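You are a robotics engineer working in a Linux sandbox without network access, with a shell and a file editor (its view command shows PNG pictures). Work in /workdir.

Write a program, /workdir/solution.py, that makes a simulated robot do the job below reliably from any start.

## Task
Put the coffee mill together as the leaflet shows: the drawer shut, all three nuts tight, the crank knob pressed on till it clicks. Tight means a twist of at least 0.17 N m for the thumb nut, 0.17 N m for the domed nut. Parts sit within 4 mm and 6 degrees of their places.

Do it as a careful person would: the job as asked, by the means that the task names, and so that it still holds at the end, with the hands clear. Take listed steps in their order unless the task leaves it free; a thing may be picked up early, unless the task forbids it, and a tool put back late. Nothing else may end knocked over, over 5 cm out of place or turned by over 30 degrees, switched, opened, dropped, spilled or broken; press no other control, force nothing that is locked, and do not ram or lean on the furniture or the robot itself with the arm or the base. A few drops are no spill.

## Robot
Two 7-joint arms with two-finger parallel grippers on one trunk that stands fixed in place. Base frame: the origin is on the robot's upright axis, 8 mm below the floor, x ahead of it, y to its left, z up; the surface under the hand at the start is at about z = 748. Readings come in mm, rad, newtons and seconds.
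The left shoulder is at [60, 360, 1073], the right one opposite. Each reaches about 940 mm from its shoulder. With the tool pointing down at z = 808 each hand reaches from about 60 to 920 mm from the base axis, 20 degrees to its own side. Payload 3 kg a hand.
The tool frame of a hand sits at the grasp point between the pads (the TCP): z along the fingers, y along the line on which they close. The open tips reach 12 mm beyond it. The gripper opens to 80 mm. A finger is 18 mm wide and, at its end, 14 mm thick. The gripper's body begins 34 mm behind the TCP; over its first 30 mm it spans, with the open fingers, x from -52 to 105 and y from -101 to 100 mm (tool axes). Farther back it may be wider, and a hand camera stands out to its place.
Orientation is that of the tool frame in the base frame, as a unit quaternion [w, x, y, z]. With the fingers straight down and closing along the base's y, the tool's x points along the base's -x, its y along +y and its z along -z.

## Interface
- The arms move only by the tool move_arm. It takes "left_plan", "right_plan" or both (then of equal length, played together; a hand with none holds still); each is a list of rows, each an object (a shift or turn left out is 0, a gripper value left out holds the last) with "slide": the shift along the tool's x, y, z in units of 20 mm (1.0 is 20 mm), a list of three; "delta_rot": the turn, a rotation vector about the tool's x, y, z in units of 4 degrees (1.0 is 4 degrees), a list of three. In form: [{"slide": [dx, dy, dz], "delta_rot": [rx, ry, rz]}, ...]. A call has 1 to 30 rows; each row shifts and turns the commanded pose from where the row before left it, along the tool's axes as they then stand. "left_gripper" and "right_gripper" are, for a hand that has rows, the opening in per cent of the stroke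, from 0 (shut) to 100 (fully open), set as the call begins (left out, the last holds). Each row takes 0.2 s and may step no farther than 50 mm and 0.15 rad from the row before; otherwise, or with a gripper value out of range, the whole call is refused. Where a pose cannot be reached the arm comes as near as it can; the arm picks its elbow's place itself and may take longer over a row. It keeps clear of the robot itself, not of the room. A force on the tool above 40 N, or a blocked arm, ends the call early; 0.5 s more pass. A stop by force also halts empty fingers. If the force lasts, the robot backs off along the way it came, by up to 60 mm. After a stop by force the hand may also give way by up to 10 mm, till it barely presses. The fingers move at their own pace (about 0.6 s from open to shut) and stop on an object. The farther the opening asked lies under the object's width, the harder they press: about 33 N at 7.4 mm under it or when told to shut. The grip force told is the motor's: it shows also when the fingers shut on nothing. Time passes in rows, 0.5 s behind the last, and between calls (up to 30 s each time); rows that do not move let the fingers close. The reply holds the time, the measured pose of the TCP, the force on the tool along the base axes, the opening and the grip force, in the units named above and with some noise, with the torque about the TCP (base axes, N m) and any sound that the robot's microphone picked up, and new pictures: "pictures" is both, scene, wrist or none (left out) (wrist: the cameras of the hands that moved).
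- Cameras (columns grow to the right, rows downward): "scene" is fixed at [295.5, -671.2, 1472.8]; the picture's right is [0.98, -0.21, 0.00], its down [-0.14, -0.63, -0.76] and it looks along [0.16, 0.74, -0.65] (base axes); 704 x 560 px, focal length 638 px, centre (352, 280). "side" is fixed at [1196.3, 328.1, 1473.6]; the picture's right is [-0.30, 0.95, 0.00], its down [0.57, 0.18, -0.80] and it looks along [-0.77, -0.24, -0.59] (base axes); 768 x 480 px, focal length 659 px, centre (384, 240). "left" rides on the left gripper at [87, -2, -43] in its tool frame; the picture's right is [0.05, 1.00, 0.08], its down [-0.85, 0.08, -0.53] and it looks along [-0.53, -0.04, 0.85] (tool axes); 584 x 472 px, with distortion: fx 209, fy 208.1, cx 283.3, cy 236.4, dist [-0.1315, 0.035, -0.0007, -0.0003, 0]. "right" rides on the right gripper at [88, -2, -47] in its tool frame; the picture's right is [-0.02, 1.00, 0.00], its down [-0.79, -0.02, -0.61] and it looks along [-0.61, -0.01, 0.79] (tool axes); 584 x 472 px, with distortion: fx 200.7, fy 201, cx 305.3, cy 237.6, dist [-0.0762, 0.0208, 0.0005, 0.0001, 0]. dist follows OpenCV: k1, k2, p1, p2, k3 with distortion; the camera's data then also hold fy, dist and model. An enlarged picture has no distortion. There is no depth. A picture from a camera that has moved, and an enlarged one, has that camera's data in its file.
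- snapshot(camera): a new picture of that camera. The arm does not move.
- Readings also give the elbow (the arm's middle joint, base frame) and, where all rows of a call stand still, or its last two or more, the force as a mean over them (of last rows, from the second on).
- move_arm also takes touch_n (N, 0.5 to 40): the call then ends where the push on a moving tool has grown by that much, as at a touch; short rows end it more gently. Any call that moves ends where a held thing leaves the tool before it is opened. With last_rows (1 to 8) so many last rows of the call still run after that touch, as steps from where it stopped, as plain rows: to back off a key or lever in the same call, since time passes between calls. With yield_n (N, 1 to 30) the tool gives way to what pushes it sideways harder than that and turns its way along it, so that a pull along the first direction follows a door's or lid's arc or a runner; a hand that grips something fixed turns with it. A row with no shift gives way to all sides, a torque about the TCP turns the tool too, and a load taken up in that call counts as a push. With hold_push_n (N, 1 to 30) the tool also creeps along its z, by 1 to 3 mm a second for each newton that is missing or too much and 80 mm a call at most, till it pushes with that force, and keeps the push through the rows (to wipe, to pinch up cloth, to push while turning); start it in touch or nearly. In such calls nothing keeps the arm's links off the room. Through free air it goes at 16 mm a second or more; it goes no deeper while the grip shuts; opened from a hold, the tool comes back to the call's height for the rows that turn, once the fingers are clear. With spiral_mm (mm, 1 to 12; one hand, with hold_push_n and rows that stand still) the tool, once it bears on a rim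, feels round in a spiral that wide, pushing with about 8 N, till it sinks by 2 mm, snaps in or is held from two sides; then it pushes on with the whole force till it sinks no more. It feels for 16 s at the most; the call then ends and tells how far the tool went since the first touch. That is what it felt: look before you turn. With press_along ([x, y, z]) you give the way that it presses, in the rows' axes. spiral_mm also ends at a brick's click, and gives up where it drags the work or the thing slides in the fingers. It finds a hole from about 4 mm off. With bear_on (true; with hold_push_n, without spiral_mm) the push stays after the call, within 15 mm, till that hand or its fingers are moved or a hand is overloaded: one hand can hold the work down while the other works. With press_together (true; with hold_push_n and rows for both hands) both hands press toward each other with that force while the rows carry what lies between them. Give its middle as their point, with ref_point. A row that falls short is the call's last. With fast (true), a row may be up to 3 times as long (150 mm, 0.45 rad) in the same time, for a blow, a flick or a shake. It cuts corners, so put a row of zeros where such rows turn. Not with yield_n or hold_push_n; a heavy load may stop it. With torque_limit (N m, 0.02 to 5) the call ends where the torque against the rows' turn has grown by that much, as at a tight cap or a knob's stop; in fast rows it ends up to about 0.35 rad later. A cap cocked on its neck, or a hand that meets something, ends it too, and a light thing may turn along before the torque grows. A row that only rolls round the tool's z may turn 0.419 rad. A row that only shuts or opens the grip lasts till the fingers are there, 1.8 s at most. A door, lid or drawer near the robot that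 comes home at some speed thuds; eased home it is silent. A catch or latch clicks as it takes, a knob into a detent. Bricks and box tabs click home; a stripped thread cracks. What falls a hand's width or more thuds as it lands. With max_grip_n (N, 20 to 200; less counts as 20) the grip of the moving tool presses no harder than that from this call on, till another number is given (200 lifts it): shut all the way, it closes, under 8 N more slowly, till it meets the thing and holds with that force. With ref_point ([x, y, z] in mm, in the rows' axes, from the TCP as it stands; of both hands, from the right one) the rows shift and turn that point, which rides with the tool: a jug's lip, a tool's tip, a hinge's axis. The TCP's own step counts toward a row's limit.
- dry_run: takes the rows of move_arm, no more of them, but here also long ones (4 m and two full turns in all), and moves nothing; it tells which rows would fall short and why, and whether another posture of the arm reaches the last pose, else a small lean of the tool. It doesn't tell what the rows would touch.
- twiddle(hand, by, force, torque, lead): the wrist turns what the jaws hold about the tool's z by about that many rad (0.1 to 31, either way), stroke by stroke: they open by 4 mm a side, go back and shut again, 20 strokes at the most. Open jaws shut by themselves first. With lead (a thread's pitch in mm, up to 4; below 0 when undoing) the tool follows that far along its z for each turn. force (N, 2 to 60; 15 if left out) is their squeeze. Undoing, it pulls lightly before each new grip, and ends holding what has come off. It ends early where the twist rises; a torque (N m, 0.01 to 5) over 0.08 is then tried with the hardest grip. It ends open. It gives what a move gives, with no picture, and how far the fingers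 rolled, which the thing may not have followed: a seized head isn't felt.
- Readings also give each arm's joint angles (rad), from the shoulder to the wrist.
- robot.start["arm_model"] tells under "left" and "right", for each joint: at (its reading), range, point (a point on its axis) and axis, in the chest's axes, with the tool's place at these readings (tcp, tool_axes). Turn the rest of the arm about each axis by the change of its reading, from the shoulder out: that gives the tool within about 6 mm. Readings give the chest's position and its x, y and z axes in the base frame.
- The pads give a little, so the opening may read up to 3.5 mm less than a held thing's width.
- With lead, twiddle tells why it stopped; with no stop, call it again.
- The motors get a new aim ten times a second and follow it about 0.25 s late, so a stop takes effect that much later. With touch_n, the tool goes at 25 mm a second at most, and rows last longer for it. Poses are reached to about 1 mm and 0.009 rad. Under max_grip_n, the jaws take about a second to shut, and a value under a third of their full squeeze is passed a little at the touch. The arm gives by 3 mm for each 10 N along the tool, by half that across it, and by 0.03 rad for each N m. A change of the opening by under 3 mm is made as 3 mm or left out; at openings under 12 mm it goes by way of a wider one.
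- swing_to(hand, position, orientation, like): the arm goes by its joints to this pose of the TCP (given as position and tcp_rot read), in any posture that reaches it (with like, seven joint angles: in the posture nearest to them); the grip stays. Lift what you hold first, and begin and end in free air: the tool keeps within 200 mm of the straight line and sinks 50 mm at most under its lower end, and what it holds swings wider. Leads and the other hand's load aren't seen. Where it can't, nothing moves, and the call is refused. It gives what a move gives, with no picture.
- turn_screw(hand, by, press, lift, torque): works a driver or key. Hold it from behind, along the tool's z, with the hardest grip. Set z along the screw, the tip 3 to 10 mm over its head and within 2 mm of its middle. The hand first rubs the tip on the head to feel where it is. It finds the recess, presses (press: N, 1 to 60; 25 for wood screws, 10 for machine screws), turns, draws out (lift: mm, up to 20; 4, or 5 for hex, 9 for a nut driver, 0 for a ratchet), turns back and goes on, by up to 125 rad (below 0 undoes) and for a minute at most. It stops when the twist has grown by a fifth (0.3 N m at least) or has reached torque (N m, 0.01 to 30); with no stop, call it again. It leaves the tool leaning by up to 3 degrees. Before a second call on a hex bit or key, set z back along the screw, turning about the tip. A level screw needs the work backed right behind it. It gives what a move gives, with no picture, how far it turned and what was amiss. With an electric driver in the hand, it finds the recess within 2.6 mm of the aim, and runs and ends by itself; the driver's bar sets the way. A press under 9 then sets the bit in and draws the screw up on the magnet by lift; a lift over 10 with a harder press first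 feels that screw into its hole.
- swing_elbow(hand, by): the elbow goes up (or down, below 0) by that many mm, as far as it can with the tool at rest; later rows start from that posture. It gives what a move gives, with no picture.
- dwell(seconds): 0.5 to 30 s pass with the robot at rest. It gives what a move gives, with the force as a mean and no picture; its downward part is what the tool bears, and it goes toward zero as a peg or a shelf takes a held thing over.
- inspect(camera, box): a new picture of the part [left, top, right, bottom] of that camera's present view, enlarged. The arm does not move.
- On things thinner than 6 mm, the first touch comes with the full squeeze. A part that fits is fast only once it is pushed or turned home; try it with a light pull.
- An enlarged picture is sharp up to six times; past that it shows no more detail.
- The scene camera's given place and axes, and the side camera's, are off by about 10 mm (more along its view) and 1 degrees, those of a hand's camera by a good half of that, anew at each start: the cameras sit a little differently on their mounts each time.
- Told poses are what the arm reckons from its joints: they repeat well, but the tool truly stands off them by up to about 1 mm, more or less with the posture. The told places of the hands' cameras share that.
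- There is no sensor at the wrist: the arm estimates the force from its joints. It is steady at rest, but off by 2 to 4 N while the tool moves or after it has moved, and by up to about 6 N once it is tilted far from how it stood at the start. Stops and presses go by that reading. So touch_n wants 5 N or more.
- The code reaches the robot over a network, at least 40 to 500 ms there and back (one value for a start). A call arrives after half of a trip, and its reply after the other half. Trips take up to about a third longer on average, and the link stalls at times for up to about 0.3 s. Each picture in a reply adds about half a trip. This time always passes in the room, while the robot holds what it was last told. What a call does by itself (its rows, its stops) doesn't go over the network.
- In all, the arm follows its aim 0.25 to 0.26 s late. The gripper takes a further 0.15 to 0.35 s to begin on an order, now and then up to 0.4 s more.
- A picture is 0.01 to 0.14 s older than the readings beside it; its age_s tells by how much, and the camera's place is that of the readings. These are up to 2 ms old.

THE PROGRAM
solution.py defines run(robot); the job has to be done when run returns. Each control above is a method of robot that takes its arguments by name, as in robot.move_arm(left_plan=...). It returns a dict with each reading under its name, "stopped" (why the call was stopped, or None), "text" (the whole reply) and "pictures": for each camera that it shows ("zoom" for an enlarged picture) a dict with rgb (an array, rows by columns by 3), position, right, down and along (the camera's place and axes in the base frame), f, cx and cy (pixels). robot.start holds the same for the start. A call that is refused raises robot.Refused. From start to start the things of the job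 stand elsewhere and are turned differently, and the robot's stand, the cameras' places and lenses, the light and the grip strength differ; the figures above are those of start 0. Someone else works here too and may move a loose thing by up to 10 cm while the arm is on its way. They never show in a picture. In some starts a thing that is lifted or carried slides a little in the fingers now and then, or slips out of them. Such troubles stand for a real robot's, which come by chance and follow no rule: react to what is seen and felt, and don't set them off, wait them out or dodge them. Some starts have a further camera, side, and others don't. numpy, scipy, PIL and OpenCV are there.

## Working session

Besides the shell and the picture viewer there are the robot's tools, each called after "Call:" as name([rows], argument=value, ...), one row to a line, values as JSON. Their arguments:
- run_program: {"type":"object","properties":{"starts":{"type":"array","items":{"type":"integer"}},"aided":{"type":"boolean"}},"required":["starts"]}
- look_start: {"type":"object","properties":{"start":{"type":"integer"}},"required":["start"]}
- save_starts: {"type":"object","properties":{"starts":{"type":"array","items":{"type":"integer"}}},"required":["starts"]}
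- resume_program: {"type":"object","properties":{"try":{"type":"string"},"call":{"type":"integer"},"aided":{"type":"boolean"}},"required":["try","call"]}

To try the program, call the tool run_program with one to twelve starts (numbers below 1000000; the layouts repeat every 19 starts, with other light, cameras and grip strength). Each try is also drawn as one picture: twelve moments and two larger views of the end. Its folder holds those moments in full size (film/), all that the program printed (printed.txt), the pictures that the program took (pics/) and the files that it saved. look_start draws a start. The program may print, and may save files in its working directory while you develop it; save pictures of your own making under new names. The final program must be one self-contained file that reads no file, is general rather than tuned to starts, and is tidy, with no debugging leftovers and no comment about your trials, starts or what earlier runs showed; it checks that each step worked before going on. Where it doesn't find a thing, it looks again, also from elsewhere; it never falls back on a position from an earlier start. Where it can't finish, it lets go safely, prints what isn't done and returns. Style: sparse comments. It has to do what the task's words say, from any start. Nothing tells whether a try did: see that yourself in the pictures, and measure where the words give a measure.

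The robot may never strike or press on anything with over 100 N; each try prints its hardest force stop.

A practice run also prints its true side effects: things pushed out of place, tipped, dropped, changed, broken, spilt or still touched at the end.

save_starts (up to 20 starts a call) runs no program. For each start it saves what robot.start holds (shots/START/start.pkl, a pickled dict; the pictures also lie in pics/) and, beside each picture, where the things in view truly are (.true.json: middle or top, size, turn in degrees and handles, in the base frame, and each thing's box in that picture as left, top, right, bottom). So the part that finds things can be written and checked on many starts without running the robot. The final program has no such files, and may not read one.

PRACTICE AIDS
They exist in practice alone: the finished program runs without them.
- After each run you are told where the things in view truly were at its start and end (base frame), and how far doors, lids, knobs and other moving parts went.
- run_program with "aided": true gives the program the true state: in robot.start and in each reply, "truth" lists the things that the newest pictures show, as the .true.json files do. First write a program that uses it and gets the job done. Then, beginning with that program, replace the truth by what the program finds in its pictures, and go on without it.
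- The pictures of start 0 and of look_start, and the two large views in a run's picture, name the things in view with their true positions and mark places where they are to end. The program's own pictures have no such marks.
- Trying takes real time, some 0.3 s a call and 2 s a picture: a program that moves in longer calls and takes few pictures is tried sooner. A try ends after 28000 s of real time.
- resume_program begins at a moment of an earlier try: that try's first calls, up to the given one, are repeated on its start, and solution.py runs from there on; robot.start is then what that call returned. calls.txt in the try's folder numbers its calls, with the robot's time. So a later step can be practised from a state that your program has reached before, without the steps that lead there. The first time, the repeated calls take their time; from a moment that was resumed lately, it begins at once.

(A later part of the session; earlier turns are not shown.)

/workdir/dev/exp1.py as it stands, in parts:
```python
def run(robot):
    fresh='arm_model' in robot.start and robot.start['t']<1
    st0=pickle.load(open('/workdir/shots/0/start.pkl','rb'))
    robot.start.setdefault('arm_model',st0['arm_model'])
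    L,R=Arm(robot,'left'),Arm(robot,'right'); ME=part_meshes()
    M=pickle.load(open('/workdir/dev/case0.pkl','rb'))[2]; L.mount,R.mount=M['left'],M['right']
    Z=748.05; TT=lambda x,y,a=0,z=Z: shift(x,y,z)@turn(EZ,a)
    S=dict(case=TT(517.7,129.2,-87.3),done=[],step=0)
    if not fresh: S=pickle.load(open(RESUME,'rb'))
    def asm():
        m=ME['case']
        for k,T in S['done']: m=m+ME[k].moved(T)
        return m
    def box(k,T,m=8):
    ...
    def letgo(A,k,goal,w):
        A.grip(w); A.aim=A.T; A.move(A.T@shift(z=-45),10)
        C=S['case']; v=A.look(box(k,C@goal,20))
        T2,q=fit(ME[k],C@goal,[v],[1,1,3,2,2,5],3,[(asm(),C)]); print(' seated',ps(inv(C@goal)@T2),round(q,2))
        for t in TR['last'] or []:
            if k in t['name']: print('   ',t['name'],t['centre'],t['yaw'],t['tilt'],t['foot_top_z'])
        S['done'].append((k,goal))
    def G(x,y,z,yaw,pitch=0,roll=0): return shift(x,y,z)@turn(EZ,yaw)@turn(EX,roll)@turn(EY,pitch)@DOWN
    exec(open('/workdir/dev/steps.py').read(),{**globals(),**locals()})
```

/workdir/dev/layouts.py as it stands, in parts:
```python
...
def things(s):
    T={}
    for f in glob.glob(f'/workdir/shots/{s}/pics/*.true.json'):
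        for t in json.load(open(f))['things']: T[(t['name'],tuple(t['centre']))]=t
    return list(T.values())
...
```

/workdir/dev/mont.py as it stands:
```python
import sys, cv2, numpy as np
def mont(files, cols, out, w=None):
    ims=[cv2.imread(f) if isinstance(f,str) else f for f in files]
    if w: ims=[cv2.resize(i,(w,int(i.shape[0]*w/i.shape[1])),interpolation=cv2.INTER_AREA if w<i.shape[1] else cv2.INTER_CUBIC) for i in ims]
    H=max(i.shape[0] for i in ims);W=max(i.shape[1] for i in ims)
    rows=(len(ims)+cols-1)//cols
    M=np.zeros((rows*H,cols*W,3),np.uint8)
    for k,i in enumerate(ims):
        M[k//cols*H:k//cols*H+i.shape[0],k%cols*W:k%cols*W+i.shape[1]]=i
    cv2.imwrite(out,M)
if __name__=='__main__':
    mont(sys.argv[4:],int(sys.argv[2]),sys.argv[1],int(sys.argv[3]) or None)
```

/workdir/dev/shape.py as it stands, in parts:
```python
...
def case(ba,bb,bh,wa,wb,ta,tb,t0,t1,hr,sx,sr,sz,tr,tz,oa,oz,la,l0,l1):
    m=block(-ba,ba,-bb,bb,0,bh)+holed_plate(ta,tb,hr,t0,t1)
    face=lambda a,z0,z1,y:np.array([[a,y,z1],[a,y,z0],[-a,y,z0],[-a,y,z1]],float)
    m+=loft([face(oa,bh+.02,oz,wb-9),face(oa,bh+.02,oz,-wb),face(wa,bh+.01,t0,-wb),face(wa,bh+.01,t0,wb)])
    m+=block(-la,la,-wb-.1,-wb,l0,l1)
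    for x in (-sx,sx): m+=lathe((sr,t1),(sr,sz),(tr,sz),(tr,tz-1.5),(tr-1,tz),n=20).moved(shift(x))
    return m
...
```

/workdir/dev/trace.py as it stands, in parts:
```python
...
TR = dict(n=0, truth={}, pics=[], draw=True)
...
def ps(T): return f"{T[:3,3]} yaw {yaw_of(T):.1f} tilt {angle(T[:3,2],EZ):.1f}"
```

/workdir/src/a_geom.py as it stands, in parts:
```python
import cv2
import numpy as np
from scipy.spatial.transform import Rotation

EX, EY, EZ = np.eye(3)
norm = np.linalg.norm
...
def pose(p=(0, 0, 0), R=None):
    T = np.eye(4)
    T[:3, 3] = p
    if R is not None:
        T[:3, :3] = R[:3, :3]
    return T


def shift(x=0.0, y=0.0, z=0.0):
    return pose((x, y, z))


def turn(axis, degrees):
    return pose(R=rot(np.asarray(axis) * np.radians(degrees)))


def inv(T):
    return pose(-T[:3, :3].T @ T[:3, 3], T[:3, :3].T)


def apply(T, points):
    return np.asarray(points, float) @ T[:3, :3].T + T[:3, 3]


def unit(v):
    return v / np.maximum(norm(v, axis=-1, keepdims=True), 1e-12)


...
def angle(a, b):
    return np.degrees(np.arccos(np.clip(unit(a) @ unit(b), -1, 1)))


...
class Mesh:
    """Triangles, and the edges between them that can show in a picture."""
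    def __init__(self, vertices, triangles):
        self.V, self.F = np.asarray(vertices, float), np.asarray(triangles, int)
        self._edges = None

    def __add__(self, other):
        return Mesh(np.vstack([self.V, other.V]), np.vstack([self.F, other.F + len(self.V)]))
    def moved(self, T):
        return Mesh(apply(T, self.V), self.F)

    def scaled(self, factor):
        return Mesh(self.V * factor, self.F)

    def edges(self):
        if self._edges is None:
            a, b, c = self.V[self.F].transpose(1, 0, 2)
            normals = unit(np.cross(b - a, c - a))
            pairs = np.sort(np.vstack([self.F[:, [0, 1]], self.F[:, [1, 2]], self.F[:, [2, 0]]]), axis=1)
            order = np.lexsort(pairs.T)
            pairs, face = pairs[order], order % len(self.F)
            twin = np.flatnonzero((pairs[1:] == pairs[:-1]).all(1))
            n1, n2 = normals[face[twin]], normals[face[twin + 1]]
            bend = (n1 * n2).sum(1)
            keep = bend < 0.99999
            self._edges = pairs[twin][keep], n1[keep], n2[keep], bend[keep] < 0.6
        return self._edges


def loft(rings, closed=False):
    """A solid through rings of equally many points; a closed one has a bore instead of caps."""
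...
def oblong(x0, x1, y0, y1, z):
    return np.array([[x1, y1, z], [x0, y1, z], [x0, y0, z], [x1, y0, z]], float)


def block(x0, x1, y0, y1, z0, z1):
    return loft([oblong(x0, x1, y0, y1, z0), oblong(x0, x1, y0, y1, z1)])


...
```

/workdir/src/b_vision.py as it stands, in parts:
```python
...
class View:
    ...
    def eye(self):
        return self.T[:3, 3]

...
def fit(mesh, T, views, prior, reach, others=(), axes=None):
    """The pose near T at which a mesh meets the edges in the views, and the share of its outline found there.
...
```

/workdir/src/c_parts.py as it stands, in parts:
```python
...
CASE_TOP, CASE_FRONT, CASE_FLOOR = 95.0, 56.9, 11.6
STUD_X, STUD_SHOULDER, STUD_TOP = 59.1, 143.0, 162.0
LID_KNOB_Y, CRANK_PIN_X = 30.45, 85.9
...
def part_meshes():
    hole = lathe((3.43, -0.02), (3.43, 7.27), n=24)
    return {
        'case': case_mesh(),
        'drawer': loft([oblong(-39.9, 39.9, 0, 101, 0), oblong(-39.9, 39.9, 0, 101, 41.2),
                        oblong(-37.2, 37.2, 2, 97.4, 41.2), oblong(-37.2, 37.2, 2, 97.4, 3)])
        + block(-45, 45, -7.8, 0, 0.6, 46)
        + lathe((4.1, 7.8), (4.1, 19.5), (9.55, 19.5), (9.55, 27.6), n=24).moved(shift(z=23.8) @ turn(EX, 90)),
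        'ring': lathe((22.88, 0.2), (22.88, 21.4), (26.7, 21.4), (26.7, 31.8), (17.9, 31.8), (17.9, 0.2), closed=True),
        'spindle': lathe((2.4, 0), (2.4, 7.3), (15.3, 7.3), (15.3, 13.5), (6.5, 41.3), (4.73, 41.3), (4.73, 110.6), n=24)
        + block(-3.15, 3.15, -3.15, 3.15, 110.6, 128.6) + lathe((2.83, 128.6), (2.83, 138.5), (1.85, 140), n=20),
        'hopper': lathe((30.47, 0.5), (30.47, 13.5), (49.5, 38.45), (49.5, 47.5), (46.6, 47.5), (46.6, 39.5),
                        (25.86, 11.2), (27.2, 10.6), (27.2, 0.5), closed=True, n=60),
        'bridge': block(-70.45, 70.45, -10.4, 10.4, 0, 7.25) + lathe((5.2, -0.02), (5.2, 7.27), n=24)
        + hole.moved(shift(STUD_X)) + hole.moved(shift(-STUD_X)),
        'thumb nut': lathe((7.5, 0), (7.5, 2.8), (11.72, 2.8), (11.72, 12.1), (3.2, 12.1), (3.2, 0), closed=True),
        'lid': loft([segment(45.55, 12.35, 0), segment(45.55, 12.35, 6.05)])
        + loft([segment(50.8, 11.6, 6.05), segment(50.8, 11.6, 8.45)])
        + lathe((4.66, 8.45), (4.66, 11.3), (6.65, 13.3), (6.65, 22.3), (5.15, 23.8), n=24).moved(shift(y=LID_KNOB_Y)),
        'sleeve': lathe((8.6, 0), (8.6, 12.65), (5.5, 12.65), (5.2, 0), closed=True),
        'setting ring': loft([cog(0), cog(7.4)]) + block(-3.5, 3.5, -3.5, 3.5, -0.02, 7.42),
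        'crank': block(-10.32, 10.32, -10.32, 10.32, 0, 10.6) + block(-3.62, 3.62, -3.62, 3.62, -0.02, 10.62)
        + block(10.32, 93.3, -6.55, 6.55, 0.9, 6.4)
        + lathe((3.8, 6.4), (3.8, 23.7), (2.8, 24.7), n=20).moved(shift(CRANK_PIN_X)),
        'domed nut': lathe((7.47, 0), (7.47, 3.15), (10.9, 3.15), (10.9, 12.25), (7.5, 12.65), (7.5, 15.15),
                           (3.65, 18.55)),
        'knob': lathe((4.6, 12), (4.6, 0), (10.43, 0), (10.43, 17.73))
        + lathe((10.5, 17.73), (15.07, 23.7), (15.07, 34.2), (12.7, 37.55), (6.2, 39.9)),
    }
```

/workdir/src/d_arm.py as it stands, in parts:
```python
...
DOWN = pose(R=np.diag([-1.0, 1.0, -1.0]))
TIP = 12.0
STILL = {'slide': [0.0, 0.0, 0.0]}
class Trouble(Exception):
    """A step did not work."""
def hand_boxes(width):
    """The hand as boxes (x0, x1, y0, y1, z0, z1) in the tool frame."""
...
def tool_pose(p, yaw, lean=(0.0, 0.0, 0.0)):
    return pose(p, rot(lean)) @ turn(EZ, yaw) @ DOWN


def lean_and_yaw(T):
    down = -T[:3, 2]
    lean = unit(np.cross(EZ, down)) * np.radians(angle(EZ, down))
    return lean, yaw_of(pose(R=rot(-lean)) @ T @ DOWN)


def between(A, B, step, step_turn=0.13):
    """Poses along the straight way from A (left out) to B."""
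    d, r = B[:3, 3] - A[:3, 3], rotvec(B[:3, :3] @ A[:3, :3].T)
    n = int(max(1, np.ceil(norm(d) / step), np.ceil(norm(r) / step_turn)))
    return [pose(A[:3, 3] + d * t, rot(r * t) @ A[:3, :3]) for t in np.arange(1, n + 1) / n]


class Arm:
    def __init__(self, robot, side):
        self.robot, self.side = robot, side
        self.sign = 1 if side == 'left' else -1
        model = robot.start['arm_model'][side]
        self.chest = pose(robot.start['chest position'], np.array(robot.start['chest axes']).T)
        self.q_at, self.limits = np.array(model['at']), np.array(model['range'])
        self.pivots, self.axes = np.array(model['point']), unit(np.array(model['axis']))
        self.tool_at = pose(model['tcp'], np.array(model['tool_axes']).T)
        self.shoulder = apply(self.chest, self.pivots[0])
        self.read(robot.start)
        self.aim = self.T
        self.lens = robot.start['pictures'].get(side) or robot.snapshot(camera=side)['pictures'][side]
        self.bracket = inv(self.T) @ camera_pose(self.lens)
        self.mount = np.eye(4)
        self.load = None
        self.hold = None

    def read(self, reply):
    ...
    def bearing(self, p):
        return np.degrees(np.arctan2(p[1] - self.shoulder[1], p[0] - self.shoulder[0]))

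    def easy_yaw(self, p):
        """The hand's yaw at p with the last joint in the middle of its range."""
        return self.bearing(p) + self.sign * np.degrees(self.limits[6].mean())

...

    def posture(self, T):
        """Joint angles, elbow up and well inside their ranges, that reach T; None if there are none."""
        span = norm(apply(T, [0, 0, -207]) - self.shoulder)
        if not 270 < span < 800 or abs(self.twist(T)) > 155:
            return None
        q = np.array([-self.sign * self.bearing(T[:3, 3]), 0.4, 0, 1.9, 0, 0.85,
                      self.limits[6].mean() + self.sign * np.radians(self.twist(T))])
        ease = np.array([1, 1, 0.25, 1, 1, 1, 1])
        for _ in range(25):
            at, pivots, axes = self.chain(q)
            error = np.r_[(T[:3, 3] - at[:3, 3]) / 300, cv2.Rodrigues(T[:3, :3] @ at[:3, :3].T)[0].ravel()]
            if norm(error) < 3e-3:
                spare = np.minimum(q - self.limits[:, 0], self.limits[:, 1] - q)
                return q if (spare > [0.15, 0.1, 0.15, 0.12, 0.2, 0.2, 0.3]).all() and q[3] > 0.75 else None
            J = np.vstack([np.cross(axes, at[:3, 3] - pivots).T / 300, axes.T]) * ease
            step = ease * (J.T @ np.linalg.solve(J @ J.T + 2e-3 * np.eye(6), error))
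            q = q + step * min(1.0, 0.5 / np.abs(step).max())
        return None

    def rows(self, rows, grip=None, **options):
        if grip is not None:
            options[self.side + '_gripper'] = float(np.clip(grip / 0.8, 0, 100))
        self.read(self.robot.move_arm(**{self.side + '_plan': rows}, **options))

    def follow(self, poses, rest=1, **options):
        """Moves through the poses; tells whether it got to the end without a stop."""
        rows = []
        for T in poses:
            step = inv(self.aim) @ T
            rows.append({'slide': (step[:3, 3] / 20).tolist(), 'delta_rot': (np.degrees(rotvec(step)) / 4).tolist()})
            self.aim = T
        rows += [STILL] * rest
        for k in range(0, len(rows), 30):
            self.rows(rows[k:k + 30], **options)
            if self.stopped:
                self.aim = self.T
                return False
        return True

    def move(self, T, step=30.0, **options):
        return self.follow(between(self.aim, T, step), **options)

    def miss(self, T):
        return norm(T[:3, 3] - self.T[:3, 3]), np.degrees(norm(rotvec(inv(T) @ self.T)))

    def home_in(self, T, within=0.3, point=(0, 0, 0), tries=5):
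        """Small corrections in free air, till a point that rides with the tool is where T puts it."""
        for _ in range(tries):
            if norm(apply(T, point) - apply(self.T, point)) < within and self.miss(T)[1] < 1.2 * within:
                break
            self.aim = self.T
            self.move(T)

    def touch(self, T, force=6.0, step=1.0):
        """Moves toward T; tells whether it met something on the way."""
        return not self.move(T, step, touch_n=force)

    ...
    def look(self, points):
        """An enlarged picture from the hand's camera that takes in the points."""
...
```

View /workdir/v/a.png

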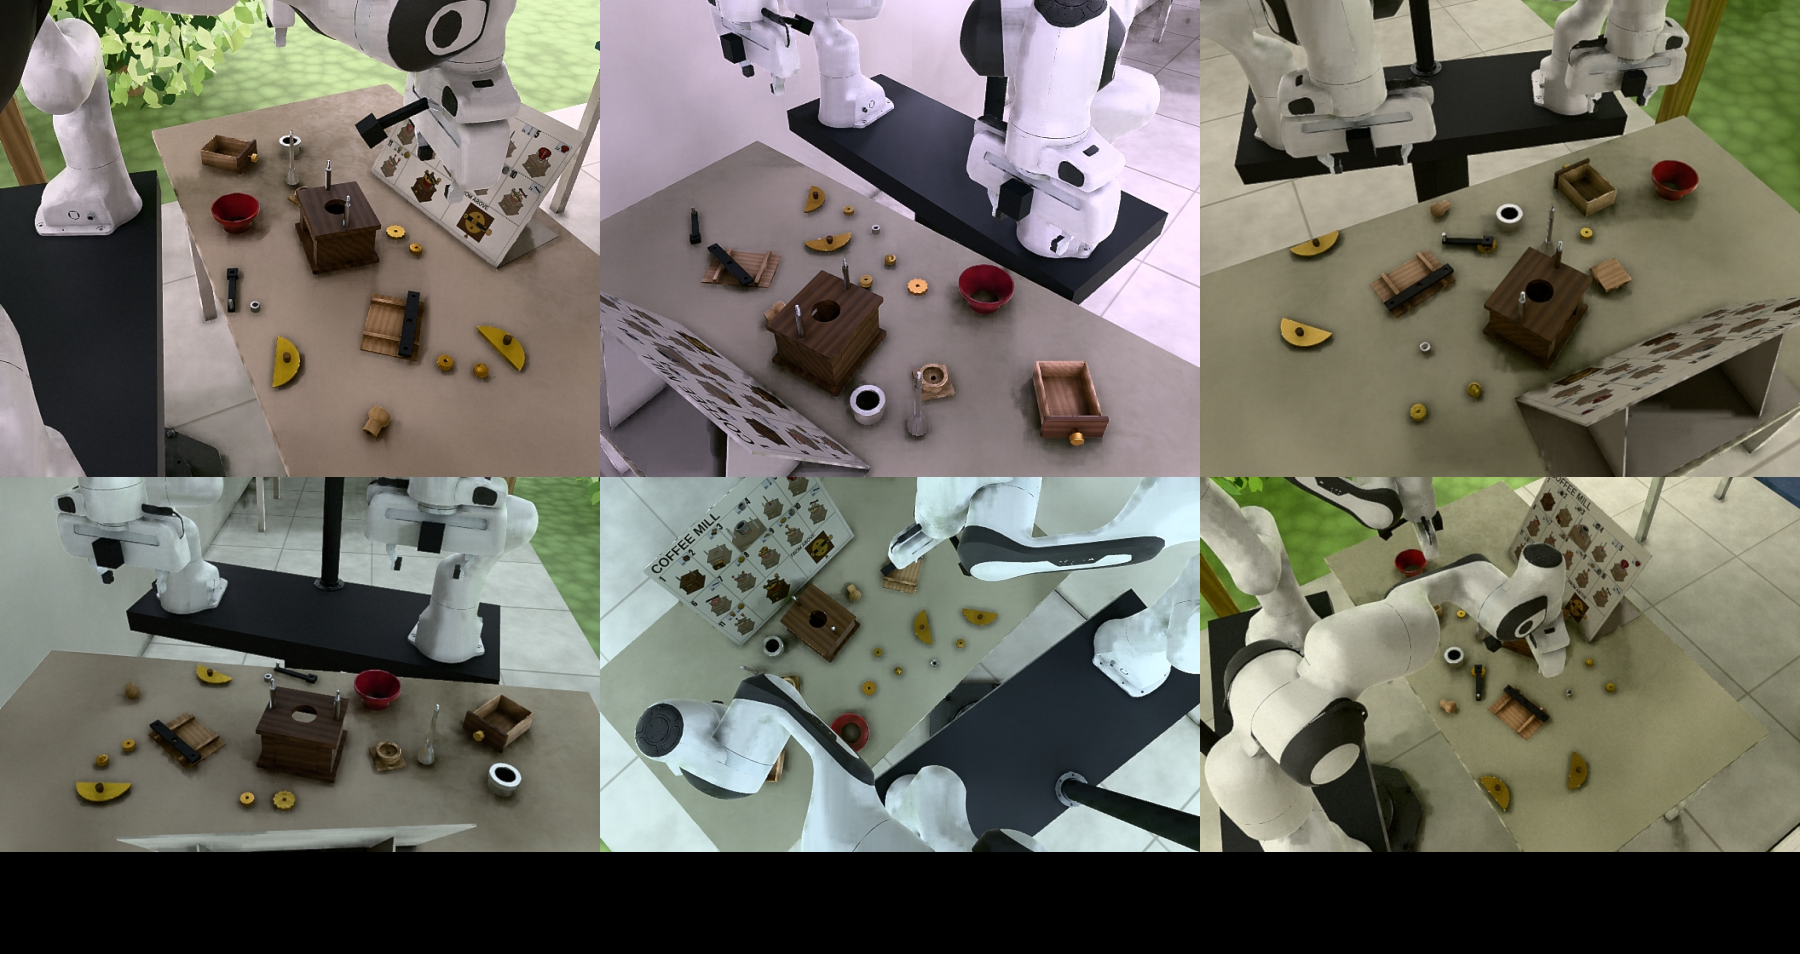

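```bash
cd /workdir && python3 - <<'E'
import re
p='src/a_geom.py'; s=open(p).read()
s=s.replace('''import cv2
import numpy as np
from scipy.spatial.transform import Rotation
''','''from collections import namedtuple

import cv2
import numpy as np
from scipy.spatial import cKDTree
from scipy.spatial.transform import Rotation
''')
s=s.replace("        self._edges = None\n\n    def __add__","        self._edges = self._cloud = None\n\n    def __add__")
s=s.replace('''    def edges(self):''','''    def corners(self, margin=0.0):
        lo, hi = self.V.min(0) - margin, self.V.max(0) + margin
        return block(lo[0], hi[0], lo[1], hi[1], lo[2], hi[2]).V

    def cloud(self):
        """Points spread over the surface."""
        if self._cloud is None:
            spacing = np.clip(np.ptp(self.V, axis=0).max() / 32, 3.0, 12.0)
            points = [self.V]
            for a, b, c in self.V[self.F]:
                n = int(max(norm(b - a), norm(c - a), norm(c - b)) / spacing) + 1
                i, j = np.triu_indices(n + 1)
                points.append(a + np.outer(i / n, b - a) + np.outer((j - i) / n, c - a))
            points = np.vstack(points)
            self._cloud = points[np.unique(np.round(points / spacing), axis=0, return_index=True)[1]]
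        return self._cloud

    def edges(self):''')
open(p,'w').write(s)

p='src/d_arm.py'; s=open(p).read()
s=s.replace("q = np.array([-self.sign * self.bearing(T[:3, 3]), 0.4","q = np.array([-self.sign * np.radians(self.bearing(T[:3, 3])), 0.4")
s=s.replace('''    def posture(self, T):
        """Joint angles, elbow up and well inside their ranges, that reach T; None if there are none."""
        span = norm(apply(T, [0, 0, -207]) - self.shoulder)
        if not 270 < span < 800 or abs(self.twist(T)) > 155:
            return None
''','''    def strain(self, T):
        """How awkward it is to hold the tool at T; infinite where it is plainly out of reach."""
        flange = apply(T, [0, 0, -207]) - self.shoulder
        ahead = flange * [1, 1, 0]
        wrist = flange - 88 * unit(ahead - (ahead @ T[:3, 2]) * T[:3, 2])
        span, twist = norm(wrist), abs(self.twist(T))
        if not 235 < span < 712 or norm(wrist[:2]) < 200 or twist > 140 or angle(-T[:3, 2], EZ) > 53:
            return np.inf
        return (twist / 100) ** 4 + ((span - 460) / 215) ** 8

    def posture(self, T):
        """Joint angles, elbow up and well inside their ranges, that reach T; None if there are none."""
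''')
s=s.replace("and q[3] > 0.75 else None","and q[3] > 0.65 else None")
s=s.replace('''    def rows(self, rows''','''    def arc(self, A, B):
        """Poses from A to B that go round the arm's column and keep the last joint inside its range."""
        def state(T):
            yaw = self.easy_yaw(apply(T, [0, 0, -200])) + self.twist(T)
            return np.r_[self.bearing(T[:3, 3]), norm((T[:3, 3] - self.shoulder)[:2]), T[2, 3], yaw, lean_and_yaw(T)[0]]

        a, b = state(A), state(B)
        way = np.hypot(norm((b - a)[1:3]), np.radians(b[0] - a[0]) * max(a[1], b[1]))
        n = int(max(way / 36, (abs(b[3] - a[3]) + np.degrees(norm((b - a)[4:]))) / 7.5)) + 1
        column = shift(*self.shoulder[:2])
        return [tool_pose(apply(column @ turn(EZ, s[0]), [s[1], 0, s[2]]), s[3], s[4:])
                for s in np.linspace(a, b, n + 1)[1:]]

    def rows(self, rows''')
s=s.replace('''        rows += [STILL] * rest
        for k in range(0, len(rows), 30):
            self.rows(rows[k:k + 30], **options)
            if self.stopped:
                self.aim = self.T
                return False
        return True

    def move(self, T, step=30.0, **options):
        return self.follow(between(self.aim, T, step), **options)
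''','''        rows += [STILL] * rest
        for k in range(0, len(rows), 30):
            self.rows(rows[k:k + 30], **options)
            if self.stopped or 'out of reach' in self.text:
                self.aim = self.T
                return False
        return True

    def go(self, poses, **options):
        """Moves through free air."""
        if not self.follow(poses, **options) and (self.stopped or self.miss(poses[-1])[0] > 3):
            raise Trouble(f'the {self.side} arm was held up: {self.stopped or "out of reach"}')

    def move(self, T, step=30.0, **options):
        self.go(between(self.aim, T, step), **options)
''')
s=s.replace("        return not self.move(T, step, touch_n=force)","        return not self.follow(between(self.aim, T, step), touch_n=force)")
s=s.replace("def touch(self, T, force=6.0, step=1.0)","def touch(self, T, force=8.0, step=1.0)")
s=s.replace("        self.load = None\n        self.hold = None\n","        self.load, self.hold = None, np.eye(4)\n")
open(p,'w').write(s)
E
cat >> src/c_parts.py <<'E'


# seat: the part's pose on the case; turns: into how many like ways round it fits; depth: its way from first contact
Fitting = namedtuple('Fitting', 'kind seat depth')
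ROUND = 24
TURNS = {'case': 1, 'drawer': 1, 'spindle': 4, 'bridge': 2, 'lid': 1, 'setting ring': 4, 'crank': 1}
LEAFLET = [
    Fitting('drawer', shift(0, -CASE_FRONT, CASE_FLOOR), 101.0),
    Fitting('ring', shift(z=73.6), 21.4),
    Fitting('spindle', shift(z=53.5), 52.0),
    Fitting('hopper', shift(z=CASE_TOP), 10.4),
    Fitting('bridge', shift(z=STUD_SHOULDER), 50.5),
    Fitting('thumb nut', shift(STUD_X, 0, 150.3), 11.7),
    Fitting('thumb nut', shift(-STUD_X, 0, 150.3), 11.7),
    Fitting('lid', shift(z=136.4), 14.0),
    Fitting('lid', shift(z=136.4) @ turn(EZ, 180), 14.0),
    Fitting('sleeve', shift(z=150.3), 43.2),
    Fitting('setting ring', shift(z=163.4), 30.1),
    Fitting('crank', shift(z=170.9), 22.6),
    Fitting('domed nut', shift(z=181.5), 12.0),
    Fitting('knob', shift(CRANK_PIN_X, 0, 177.3), 18.3),
]

# G: the tool's pose in the part's frame; exact: whether the part can be fitted from this grip
Grip = namedtuple('Grip', 'G width cost exact')


def part_grips(scale):
    def grips(point, width, yaws=(0,), exact=(0,), roll=0, cost=0.0, pitches=(0, -15, 15, -30, 30, -45, 45)):
        return [Grip(pose(np.array(point) * scale) @ turn(EX, roll) @ turn(EZ, yaw) @ turn(EY, pitch) @ DOWN,
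                     width * scale, cost + abs(pitch) / 8, pitch in exact) for yaw in yaws for pitch in pitches]

    both, around = (0, 180), range(0, 360, 30)
    return {
        'case': [g for y in (-42.5, 42.5) for g in grips((0, y, 92), 41.3, both, pitches=(0,))],
        'drawer': grips((0, -23.5, 27.2), 18, (90,)) + grips((0, -23.5, 27.2), 18, (-90,), ())
        + [g for x in (-38.5, 38.5) for g in grips((x, 40, 38), 2.7, (90, -90), (), cost=1.0)],
        'ring': grips((0, 0, 35.5), 52.6),
        'spindle': grips((0, 0, 123), 6.4),
        'hopper': grips((0, 46.6, 43), 5, both, roll=-22),
        'bridge': grips((27, 0, 13.5), 20.7) + grips((0, 0, 14.5), 20.7, exact=()),
        'thumb nut': grips((0, 0, 15), 22.6),
        'lid': grips((0, LID_KNOB_Y, 24.5), 12, around),
        'sleeve': grips((0, 0, 15), 16),
        'setting ring': grips((0, 0, 14), 37.3, (0, 30, 60)),
        'crank': grips((0, 0, 14.5), 20.6, both) + grips((35, 0, 14), 13.1, both, (), cost=1.0)
        + grips((CRANK_PIN_X, 0, 21), 6, around, (), cost=3.0),
        'domed nut': grips((0, 0, 15.5), 21),
        'knob': grips((0, 0, 30), 29.3, pitches=(0, -30, 30, -40, 40, -50, 50, -79, 79)),
    }
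E
cat > src/e_bench.py <<'E'


# ---------------------------------------------------------------- what stands where

class Thing:
    def __init__(self, kind, mesh, T):
        self.kind, self.mesh, self.T = kind, mesh, T
        self.seated = False

    @property
    def solid(self):
        return self.mesh, self.T

    @property
    def middle(self):
        return self.corners().mean(0)

    def corners(self, margin=0.0):
        return apply(self.T, self.mesh.corners(margin))

    def cloud(self):
        return apply(self.T, self.mesh.cloud())

    def turns(self):
        n = TURNS.get(self.kind, ROUND)
        return [turn(EZ, 360 * k / n) for k in range(n)]


def box_gap(boxes, T, points, most=30.0):
    """The least distance of the points from boxes that stand at T."""
    lo, hi = boxes[:, ::2], boxes[:, 1::2]
    p = (points - T[:3, 3]) @ T[:3, :3]
    p = p[((p > lo.min(0) - most) & (p < hi.max(0) + most)).all(1)]
    for a, b in zip(lo, hi):
        near = p[(p[:, 2] > a[2] - most) & (p[:, 2] < b[2] + most)]
        if len(near):
            most = min(most, norm(np.maximum(np.maximum(a - near, near - b), 0), axis=1).min())
    return most


def box_floors(boxes, T):
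    return T[2, 3] + np.minimum(boxes[:, ::2] * T[2, :3], boxes[:, 1::2] * T[2, :3]).sum(1)


# T: the part's pose, turned the way round that suits the grip; opening: of the fingers as they come or go
Hold = namedtuple('Hold', 'cost arm grip T opening')


class Bench:
    """The things on the table, and the ways for a hand to get at them."""

    def __init__(self, robot):
        self.robot = robot
        self.arms = [Arm(robot, 'left'), Arm(robot, 'right')]
        self.table, self.things, self.case = 742.0, [], None
        self.set_scale(1.0)

    def set_scale(self, scale):
        self.scale, self.grips = scale, part_grips(scale)
        self.meshes = {kind: mesh.scaled(scale) for kind, mesh in part_meshes().items()}
        for thing in self.things:
            thing.mesh = self.meshes.get(thing.kind, thing.mesh)

    def on_case(self, T):
        return self.case.T @ pose(T[:3, 3] * self.scale, T)

    def mill(self):
        return [self.case, *(t for t in self.things if t.seated)]

    def cloud(self, *but):
        return np.vstack([t.cloud() for t in self.things if t not in but])

    def solids(self, near, *but):
        return [t.solid for t in self.things if t not in but and norm(t.middle - near) < 220]

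    def room(self, T, opening, cloud):
        """The gap between the hand at T and all else."""
        boxes = hand_boxes(opening)
        floors = box_floors(boxes, T) - self.table
        return min(box_gap(boxes, T, cloud), floors[boxes[:, 5] < -10].min()) if floors.min() > 0.3 else 0.0

    def holds(self, thing, poses, grips, arms=None):
        """For each arm and grip, the best way to have the hand on the thing at one of these poses."""
        cloud = self.cloud(thing)
        cloud = cloud[norm((cloud - poses[0][:3, 3])[:, :2], axis=1) < 380]
        found = []
        for arm in arms or self.arms:
            for grip in grips:
                best = None
                for strain, k in sorted((arm.strain(T @ grip.G), k) for k, T in enumerate(poses)):
                    if strain + grip.cost + 1 >= (best.cost if best else np.inf):
                        break
                    tool = poses[k] @ grip.G
                    for spare in (14.0, 7.0):
                        gap = min(self.room(shift(z=h) @ tool, grip.width + spare, cloud) for h in (0, 25))
                        if gap > 5:
                            break
                    cost = strain + grip.cost + 12 / np.clip(gap, 0.1, 12) + 14 / spare - 1
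                    if gap > 2 and (not best or cost < best.cost) and all(
                            arm.posture(shift(z=h) @ tool) is not None for h in (0, 110)):
                        best = Hold(cost, arm, grip, poses[k], grip.width + spare)
                found += [best] if best else []
        return sorted(found, key=lambda hold: hold.cost)

    def travel(self, arm, T, opening=None):
        """Up, across above everything in the way, and down to T."""
        cloud = self.cloud(arm.load)
        boxes = hand_boxes(max(arm.width, opening or 0))
        load = arm.load and np.c_[arm.load.mesh.V.min(0), arm.load.mesh.V.max(0)].reshape(1, 6)

        def gap(P):
            hand = min(box_gap(boxes, P, cloud), box_floors(boxes, P).min() - self.table)
            return min(hand, box_gap(load, P @ arm.hold, cloud)) if arm.load else hand

        start = arm.aim = arm.T
        for height in np.arange(min(start[2, 3], T[2, 3]), self.table + 480, 20):
            a, b = (shift(z=max(height - P[2, 3], 0)) @ P for P in (start, T))
            across = arm.arc(a, b)
            if all(gap(P) > 20 for P in [a, *across]):
                break
        rise = [*between(start, a, 25), a] if a[2, 3] > start[2, 3] else []
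        sink = [b, *between(b, T, 18)] if b[2, 3] > T[2, 3] else []
        arm.go(rise + across + sink, grip=opening)

    def park(self, arm):
        T = tool_pose(arm.shoulder + [320, 150 * arm.sign, 40], 0)
        if arm.miss(T)[0] > 10:
            self.travel(arm, T)

    def call_in(self, arm):
        for other in self.arms:
            if other is not arm:
                self.park(other)

    def refit(self, thing, views, prior, reach, axes=None):
        return fit(thing.mesh, thing.T, views, prior, reach, self.solids(thing.middle, thing), axes)
E
cat > src/f_hands.py <<'E'


# ---------------------------------------------------------------- taking and placing

GOOD_FIT = 0.42


def pair(picks, places):
    """The cheapest way to take a thing and put it down with one arm and grip."""
    ways = [(a, b) for a in picks for b in places if a.arm is b.arm and a.grip is b.grip]
    return min(ways, key=lambda way: way[0].cost + way[1].cost, default=None)


class Handler(Bench):
    def take(self, thing, hold):
        arm, G = hold.arm, hold.grip.G
        thing.T = hold.T
        self.call_in(arm)
        over = max(thing.corners()[:, 2].max() - (thing.T @ G)[2, 3] + TIP + 6, 14)
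        self.travel(arm, shift(z=over + 60) @ thing.T @ G, hold.opening)
        views = [arm.look(thing.corners(14))]
        thing.T, quality = self.refit(thing, views, [3, 3, 0.2, 0, 0, 3], 4)
        arm.move(shift(z=over) @ thing.T @ G, 12)
        views.append(arm.look(thing.corners(6)))
        thing.T, quality = self.refit(thing, views, [1, 1, 0.5, 0, 0, 1], 1.2)
        print('take', thing.kind, arm.side, ps(thing.T), round(quality, 2), arm.q)  #DEV
        if quality < GOOD_FIT:
            raise Trouble(f'the {thing.kind} is not where it was')
        arm.home_in(shift(z=over) @ thing.T @ G, 0.5)
        if arm.touch(thing.T @ G, 10, 3) and arm.miss(thing.T @ G)[0] > 2:
            raise Trouble(f'the fingers met something by the {thing.kind}')
        arm.home_in(thing.T @ G)
        arm.grip(0)
        print('  width', arm.width, hold.grip.width, arm.squeeze)  #DEV
        if abs(arm.width - hold.grip.width) > 2.5:
            raise Trouble(f'the fingers missed the {thing.kind}')
        arm.load, arm.hold = thing, inv(arm.T) @ thing.T
        arm.move(shift(z=25) @ arm.aim, 6)
        self.check_hold(arm, [0.6, 0.6, 0.2, 2, 2, 2])

    def check_hold(self, arm, prior=(0.3, 0.2, 0.2, 1, 1, 1)):
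        """Finds how the load sits in the fingers."""
        thing = arm.load
        thing.T = arm.T @ arm.hold
        thing.T, quality = self.refit(thing, [arm.look(thing.corners(6))], prior, 2, arm.T)
        print('  inhand', ps(inv(arm.T @ arm.hold) @ thing.T), round(quality, 2), arm.width, (inv(arm.T) @ thing.T)[:3, 3])  #DEV
        arm.hold = inv(arm.T) @ thing.T

    def let_go(self, arm, opening):
        arm.load.T, arm.load = arm.T @ arm.hold, None
        arm.grip(opening)
        arm.aim = arm.T
        arm.move(shift(z=35) @ arm.T, 8)

    def set_down(self, hold):
        arm = hold.arm
        T = hold.T @ inv(arm.hold)
        self.travel(arm, shift(z=25) @ T)
        arm.move(shift(z=4) @ T, 6)
        arm.touch(shift(z=-3) @ T)
        print('  set down', ps(inv(hold.T) @ arm.T @ arm.hold))  #DEV
        self.let_go(arm, hold.opening)

    def sight_mill(self, arm, views):
        """Corrects the pose of the mill as a whole by what the views show of it."""
        mill = self.mill()
        T = self.case.T
        mesh = sum((t.mesh.moved(inv(T) @ t.T) for t in mill[1:]), self.case.mesh)
        found, quality = fit(mesh, T, views, [1.5, 1.5, 0.5, 0, 0, 0.6], 2.0)
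        print('  mill', ps(inv(T) @ found), round(quality, 2))  #DEV
        for thing in mill:
            thing.T = found @ inv(T) @ thing.T

    def look_past_load(self, arm, points):
        view = arm.look(points)
        view.blockers.append((arm.load.mesh, arm.T @ arm.hold))
        return view
E
cat > dev/exp2.py <<'E'

class Counted:
    def __init__(s,r,n=0): s.r=r; s.n=n; s.start=r.start; s.Refused=r.Refused
    def __getattr__(s,k):
        f=getattr(s.r,k)
        def g(**a):
            s.n+=1; return f(**a)
        return g
def save(B,tag=''):
    pickle.dump(dict(things=[(t.kind,None if t.kind in B.meshes else (t.mesh.V,t.mesh.F),t.T,t.seated) for t in B.things],table=B.table,scale=B.scale,
      mounts=[a.mount for a in B.arms],loads=[(B.things.index(a.load) if a.load else None,a.hold) for a in B.arms],model=B.robot.start['arm_model'],n=B.robot.n,tag=tag,extra=getattr(B,'extra',None)),open(f'state_{B.robot.n}.pkl','wb'))
    print('== saved',B.robot.n,tag)
def load(cls,robot,path):
    S=pickle.load(open(path,'rb')); robot.start['arm_model']=S['model']; robot.n=S['n']
    B=cls(robot); B.table=S['table']; B.set_scale(S['scale']); B.extra=S['extra']
    for k,m,T,se in S['things']:
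        t=Thing(k,B.meshes[k] if m is None else Mesh(*m),T); t.seated=se; B.things.append(t)
    B.case=[t for t in B.things if t.kind=='case'][0]
    for a,m,(i,h) in zip(B.arms,S['mounts'],S['loads']): a.mount=m; a.hold=h; a.load=None if i is None else B.things[i]
    return B,S['tag']
def world0(B):
    Z=B.table=748.05; TT=lambda x,y,a=0,z=Z: shift(x,y,z)@turn(EZ,a)
    M=pickle.load(open('/workdir/dev/case0.pkl','rb'))[2]
    for a in B.arms: a.mount=M[a.side]
    for k,T in [('case',TT(517.7,129.2,-87.3)),('drawer',TT(379.2,459.7,56.3)),('ring',TT(494,494)),('spindle',TT(473.4,356.8,75)),('hopper',TT(331,233.7)),('bridge',TT(585.9,-109,-116.3,761.1)),
      ('lid',TT(340.3,-130.2,-104)),('lid',TT(730,-178,-74)@shift(y=-31)),('sleeve',TT(335.9,-11.1)),('setting ring',TT(646.1,134.1,-.4)),('crank',TT(306.1,82.3,-97.8)),('thumb nut',TT(616.3,-192.5)),('thumb nut',TT(667,73)),('domed nut',TT(665.2,-218.1)),
      ('knob',TT(461.7,-286.5,43,757.9)@turn(EY,78.6))]: B.things.append(Thing(k,B.meshes[k],T))
    B.case=B.things[0]
    B.things+=[Thing('rest',block(-66,66,-46,46,0,11),TT(563,-98,-116)),Thing('holder',block(-30,30,-30,30,0,24),TT(489,286,-61)),
      Thing('leaflet',loft([oblong(-197,197,-90,90,0),oblong(-197,197,80,90,248)]),TT(815,209,-70))]
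def truth(k):
    for t in TR['last'] or []:
        if k in t['name']: print('   T',t['name'],t['centre'],t['yaw'],t['tilt'],t['foot_top_z'])
def run(robot):
    exec(open('/workdir/dev/steps.py').read(),{**globals(),'robot':Counted(robot)})
E
cat > dev/off.py <<'E'
import glob,pickle,sys
for f in sorted(glob.glob('/workdir/src/*.py'))+['/workdir/dev/trace.py','/workdir/dev/exp2.py']: exec(compile(open(f).read(),f,'exec'))
TR['draw']=False
sys.path.insert(0,'/workdir/dev')
from mont import mont
class Fake:
    def __init__(s,n): s.start=pickle.load(open(f'/workdir/shots/{n}/start.pkl','rb'))
E
cat > dev/t.py <<'E'
from off import *
import time
B=Handler(Fake(0)); world0(B)
def sh(h):
    T=h.T@h.grip.G; l,y=lean_and_yaw(T); return f"{h.arm.side} c{h.cost:.1f} yaw {y:.0f} lean {np.degrees(norm(l)):.0f} op {h.opening-h.grip.width:.0f}"
for F in LEAFLET:
    t0=time.time()
    t=[t for t in B.things if t.kind==F.kind and not t.seated][0]
    P=B.holds(t,[t.T@S for S in t.turns()],B.grips[t.kind])
    seat=B.on_case(F.seat@(shift(y=-42) if F.kind=='drawer' else np.eye(4)))
    E=B.holds(t,[seat@S for S in t.turns()],[g for g in B.grips[t.kind] if g.exact])
    w=pair(P,E)
    print(F.kind,len(P),len(E),w and (sh(w[0]),sh(w[1])) or ([sh(h) for h in P[:2]],[sh(h) for h in E[:2]]),round(time.time()-t0,1))
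    t.T=B.on_case(F.seat); t.seated=True
E
cd dev && python3 t.py
```

```text
drawer 8 2 (['left c1.3 yaw -34 lean 0 op 14', 'left c2.4 yaw -34 lean 0 op 14'], ['left c2.3 yaw 3 lean 0 op 14', 'right c2.7 yaw 3 lean 0 op 14']) 0.4
ring 6 2 ('left c1.0 yaw -30 lean 0 op 14', 'left c6.7 yaw -72 lean 0 op 7') 0.2
spindle 10 2 ('left c1.0 yaw -15 lean 0 op 14', 'left c1.0 yaw -87 lean 0 op 14') 0.0
hopper 23 0 (['right c1.0 yaw 120 lean 22 op 14', 'left c1.0 yaw -75 lean 22 op 14'], []) 1.0
bridge 22 2 ('right c4.4 yaw 64 lean 0 op 7', 'right c4.3 yaw 93 lean 0 op 7') 0.2
thumb nut 10 2 ('right c1.0 yaw 105 lean 0 op 14', 'right c1.4 yaw 93 lean 0 op 14') 0.4
thumb nut 10 2 ('left c1.8 yaw -165 lean 0 op 14', 'left c1.4 yaw -87 lean 0 op 14') 1.1
lid 98 4 ('left c1.6 yaw -14 lean 0 op 14', 'left c2.1 yaw 3 lean 0 op 14') 0.5
lid 53 4 ('right c1.1 yaw 16 lean 0 op 14', 'right c2.4 yaw -177 lean 0 op 14') 0.3
sleeve 10 2 ('right c1.0 yaw 135 lean 0 op 14', 'right c4.5 yaw 48 lean 0 op 7') 0.7
setting ring 3 6 ('left c2.7 yaw 180 lean 0 op 14', 'left c1.7 yaw 3 lean 0 op 14') 1.1
crank 102 2 ('right c1.0 yaw 82 lean 0 op 14', 'right c5.6 yaw 93 lean 0 op 7') 0.5
domed nut 9 2 ('right c1.0 yaw 60 lean 0 op 14', 'right c1.4 yaw 93 lean 0 op 14') 0.2
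knob 6 2 (['right c6.1 yaw 43 lean 39 op 14', 'right c7.3 yaw 43 lean 29 op 14'], ['left c1.0 yaw -72 lean 0 op 14', 'right c1.0 yaw 93 lean 0 op 14']) 0.1
```

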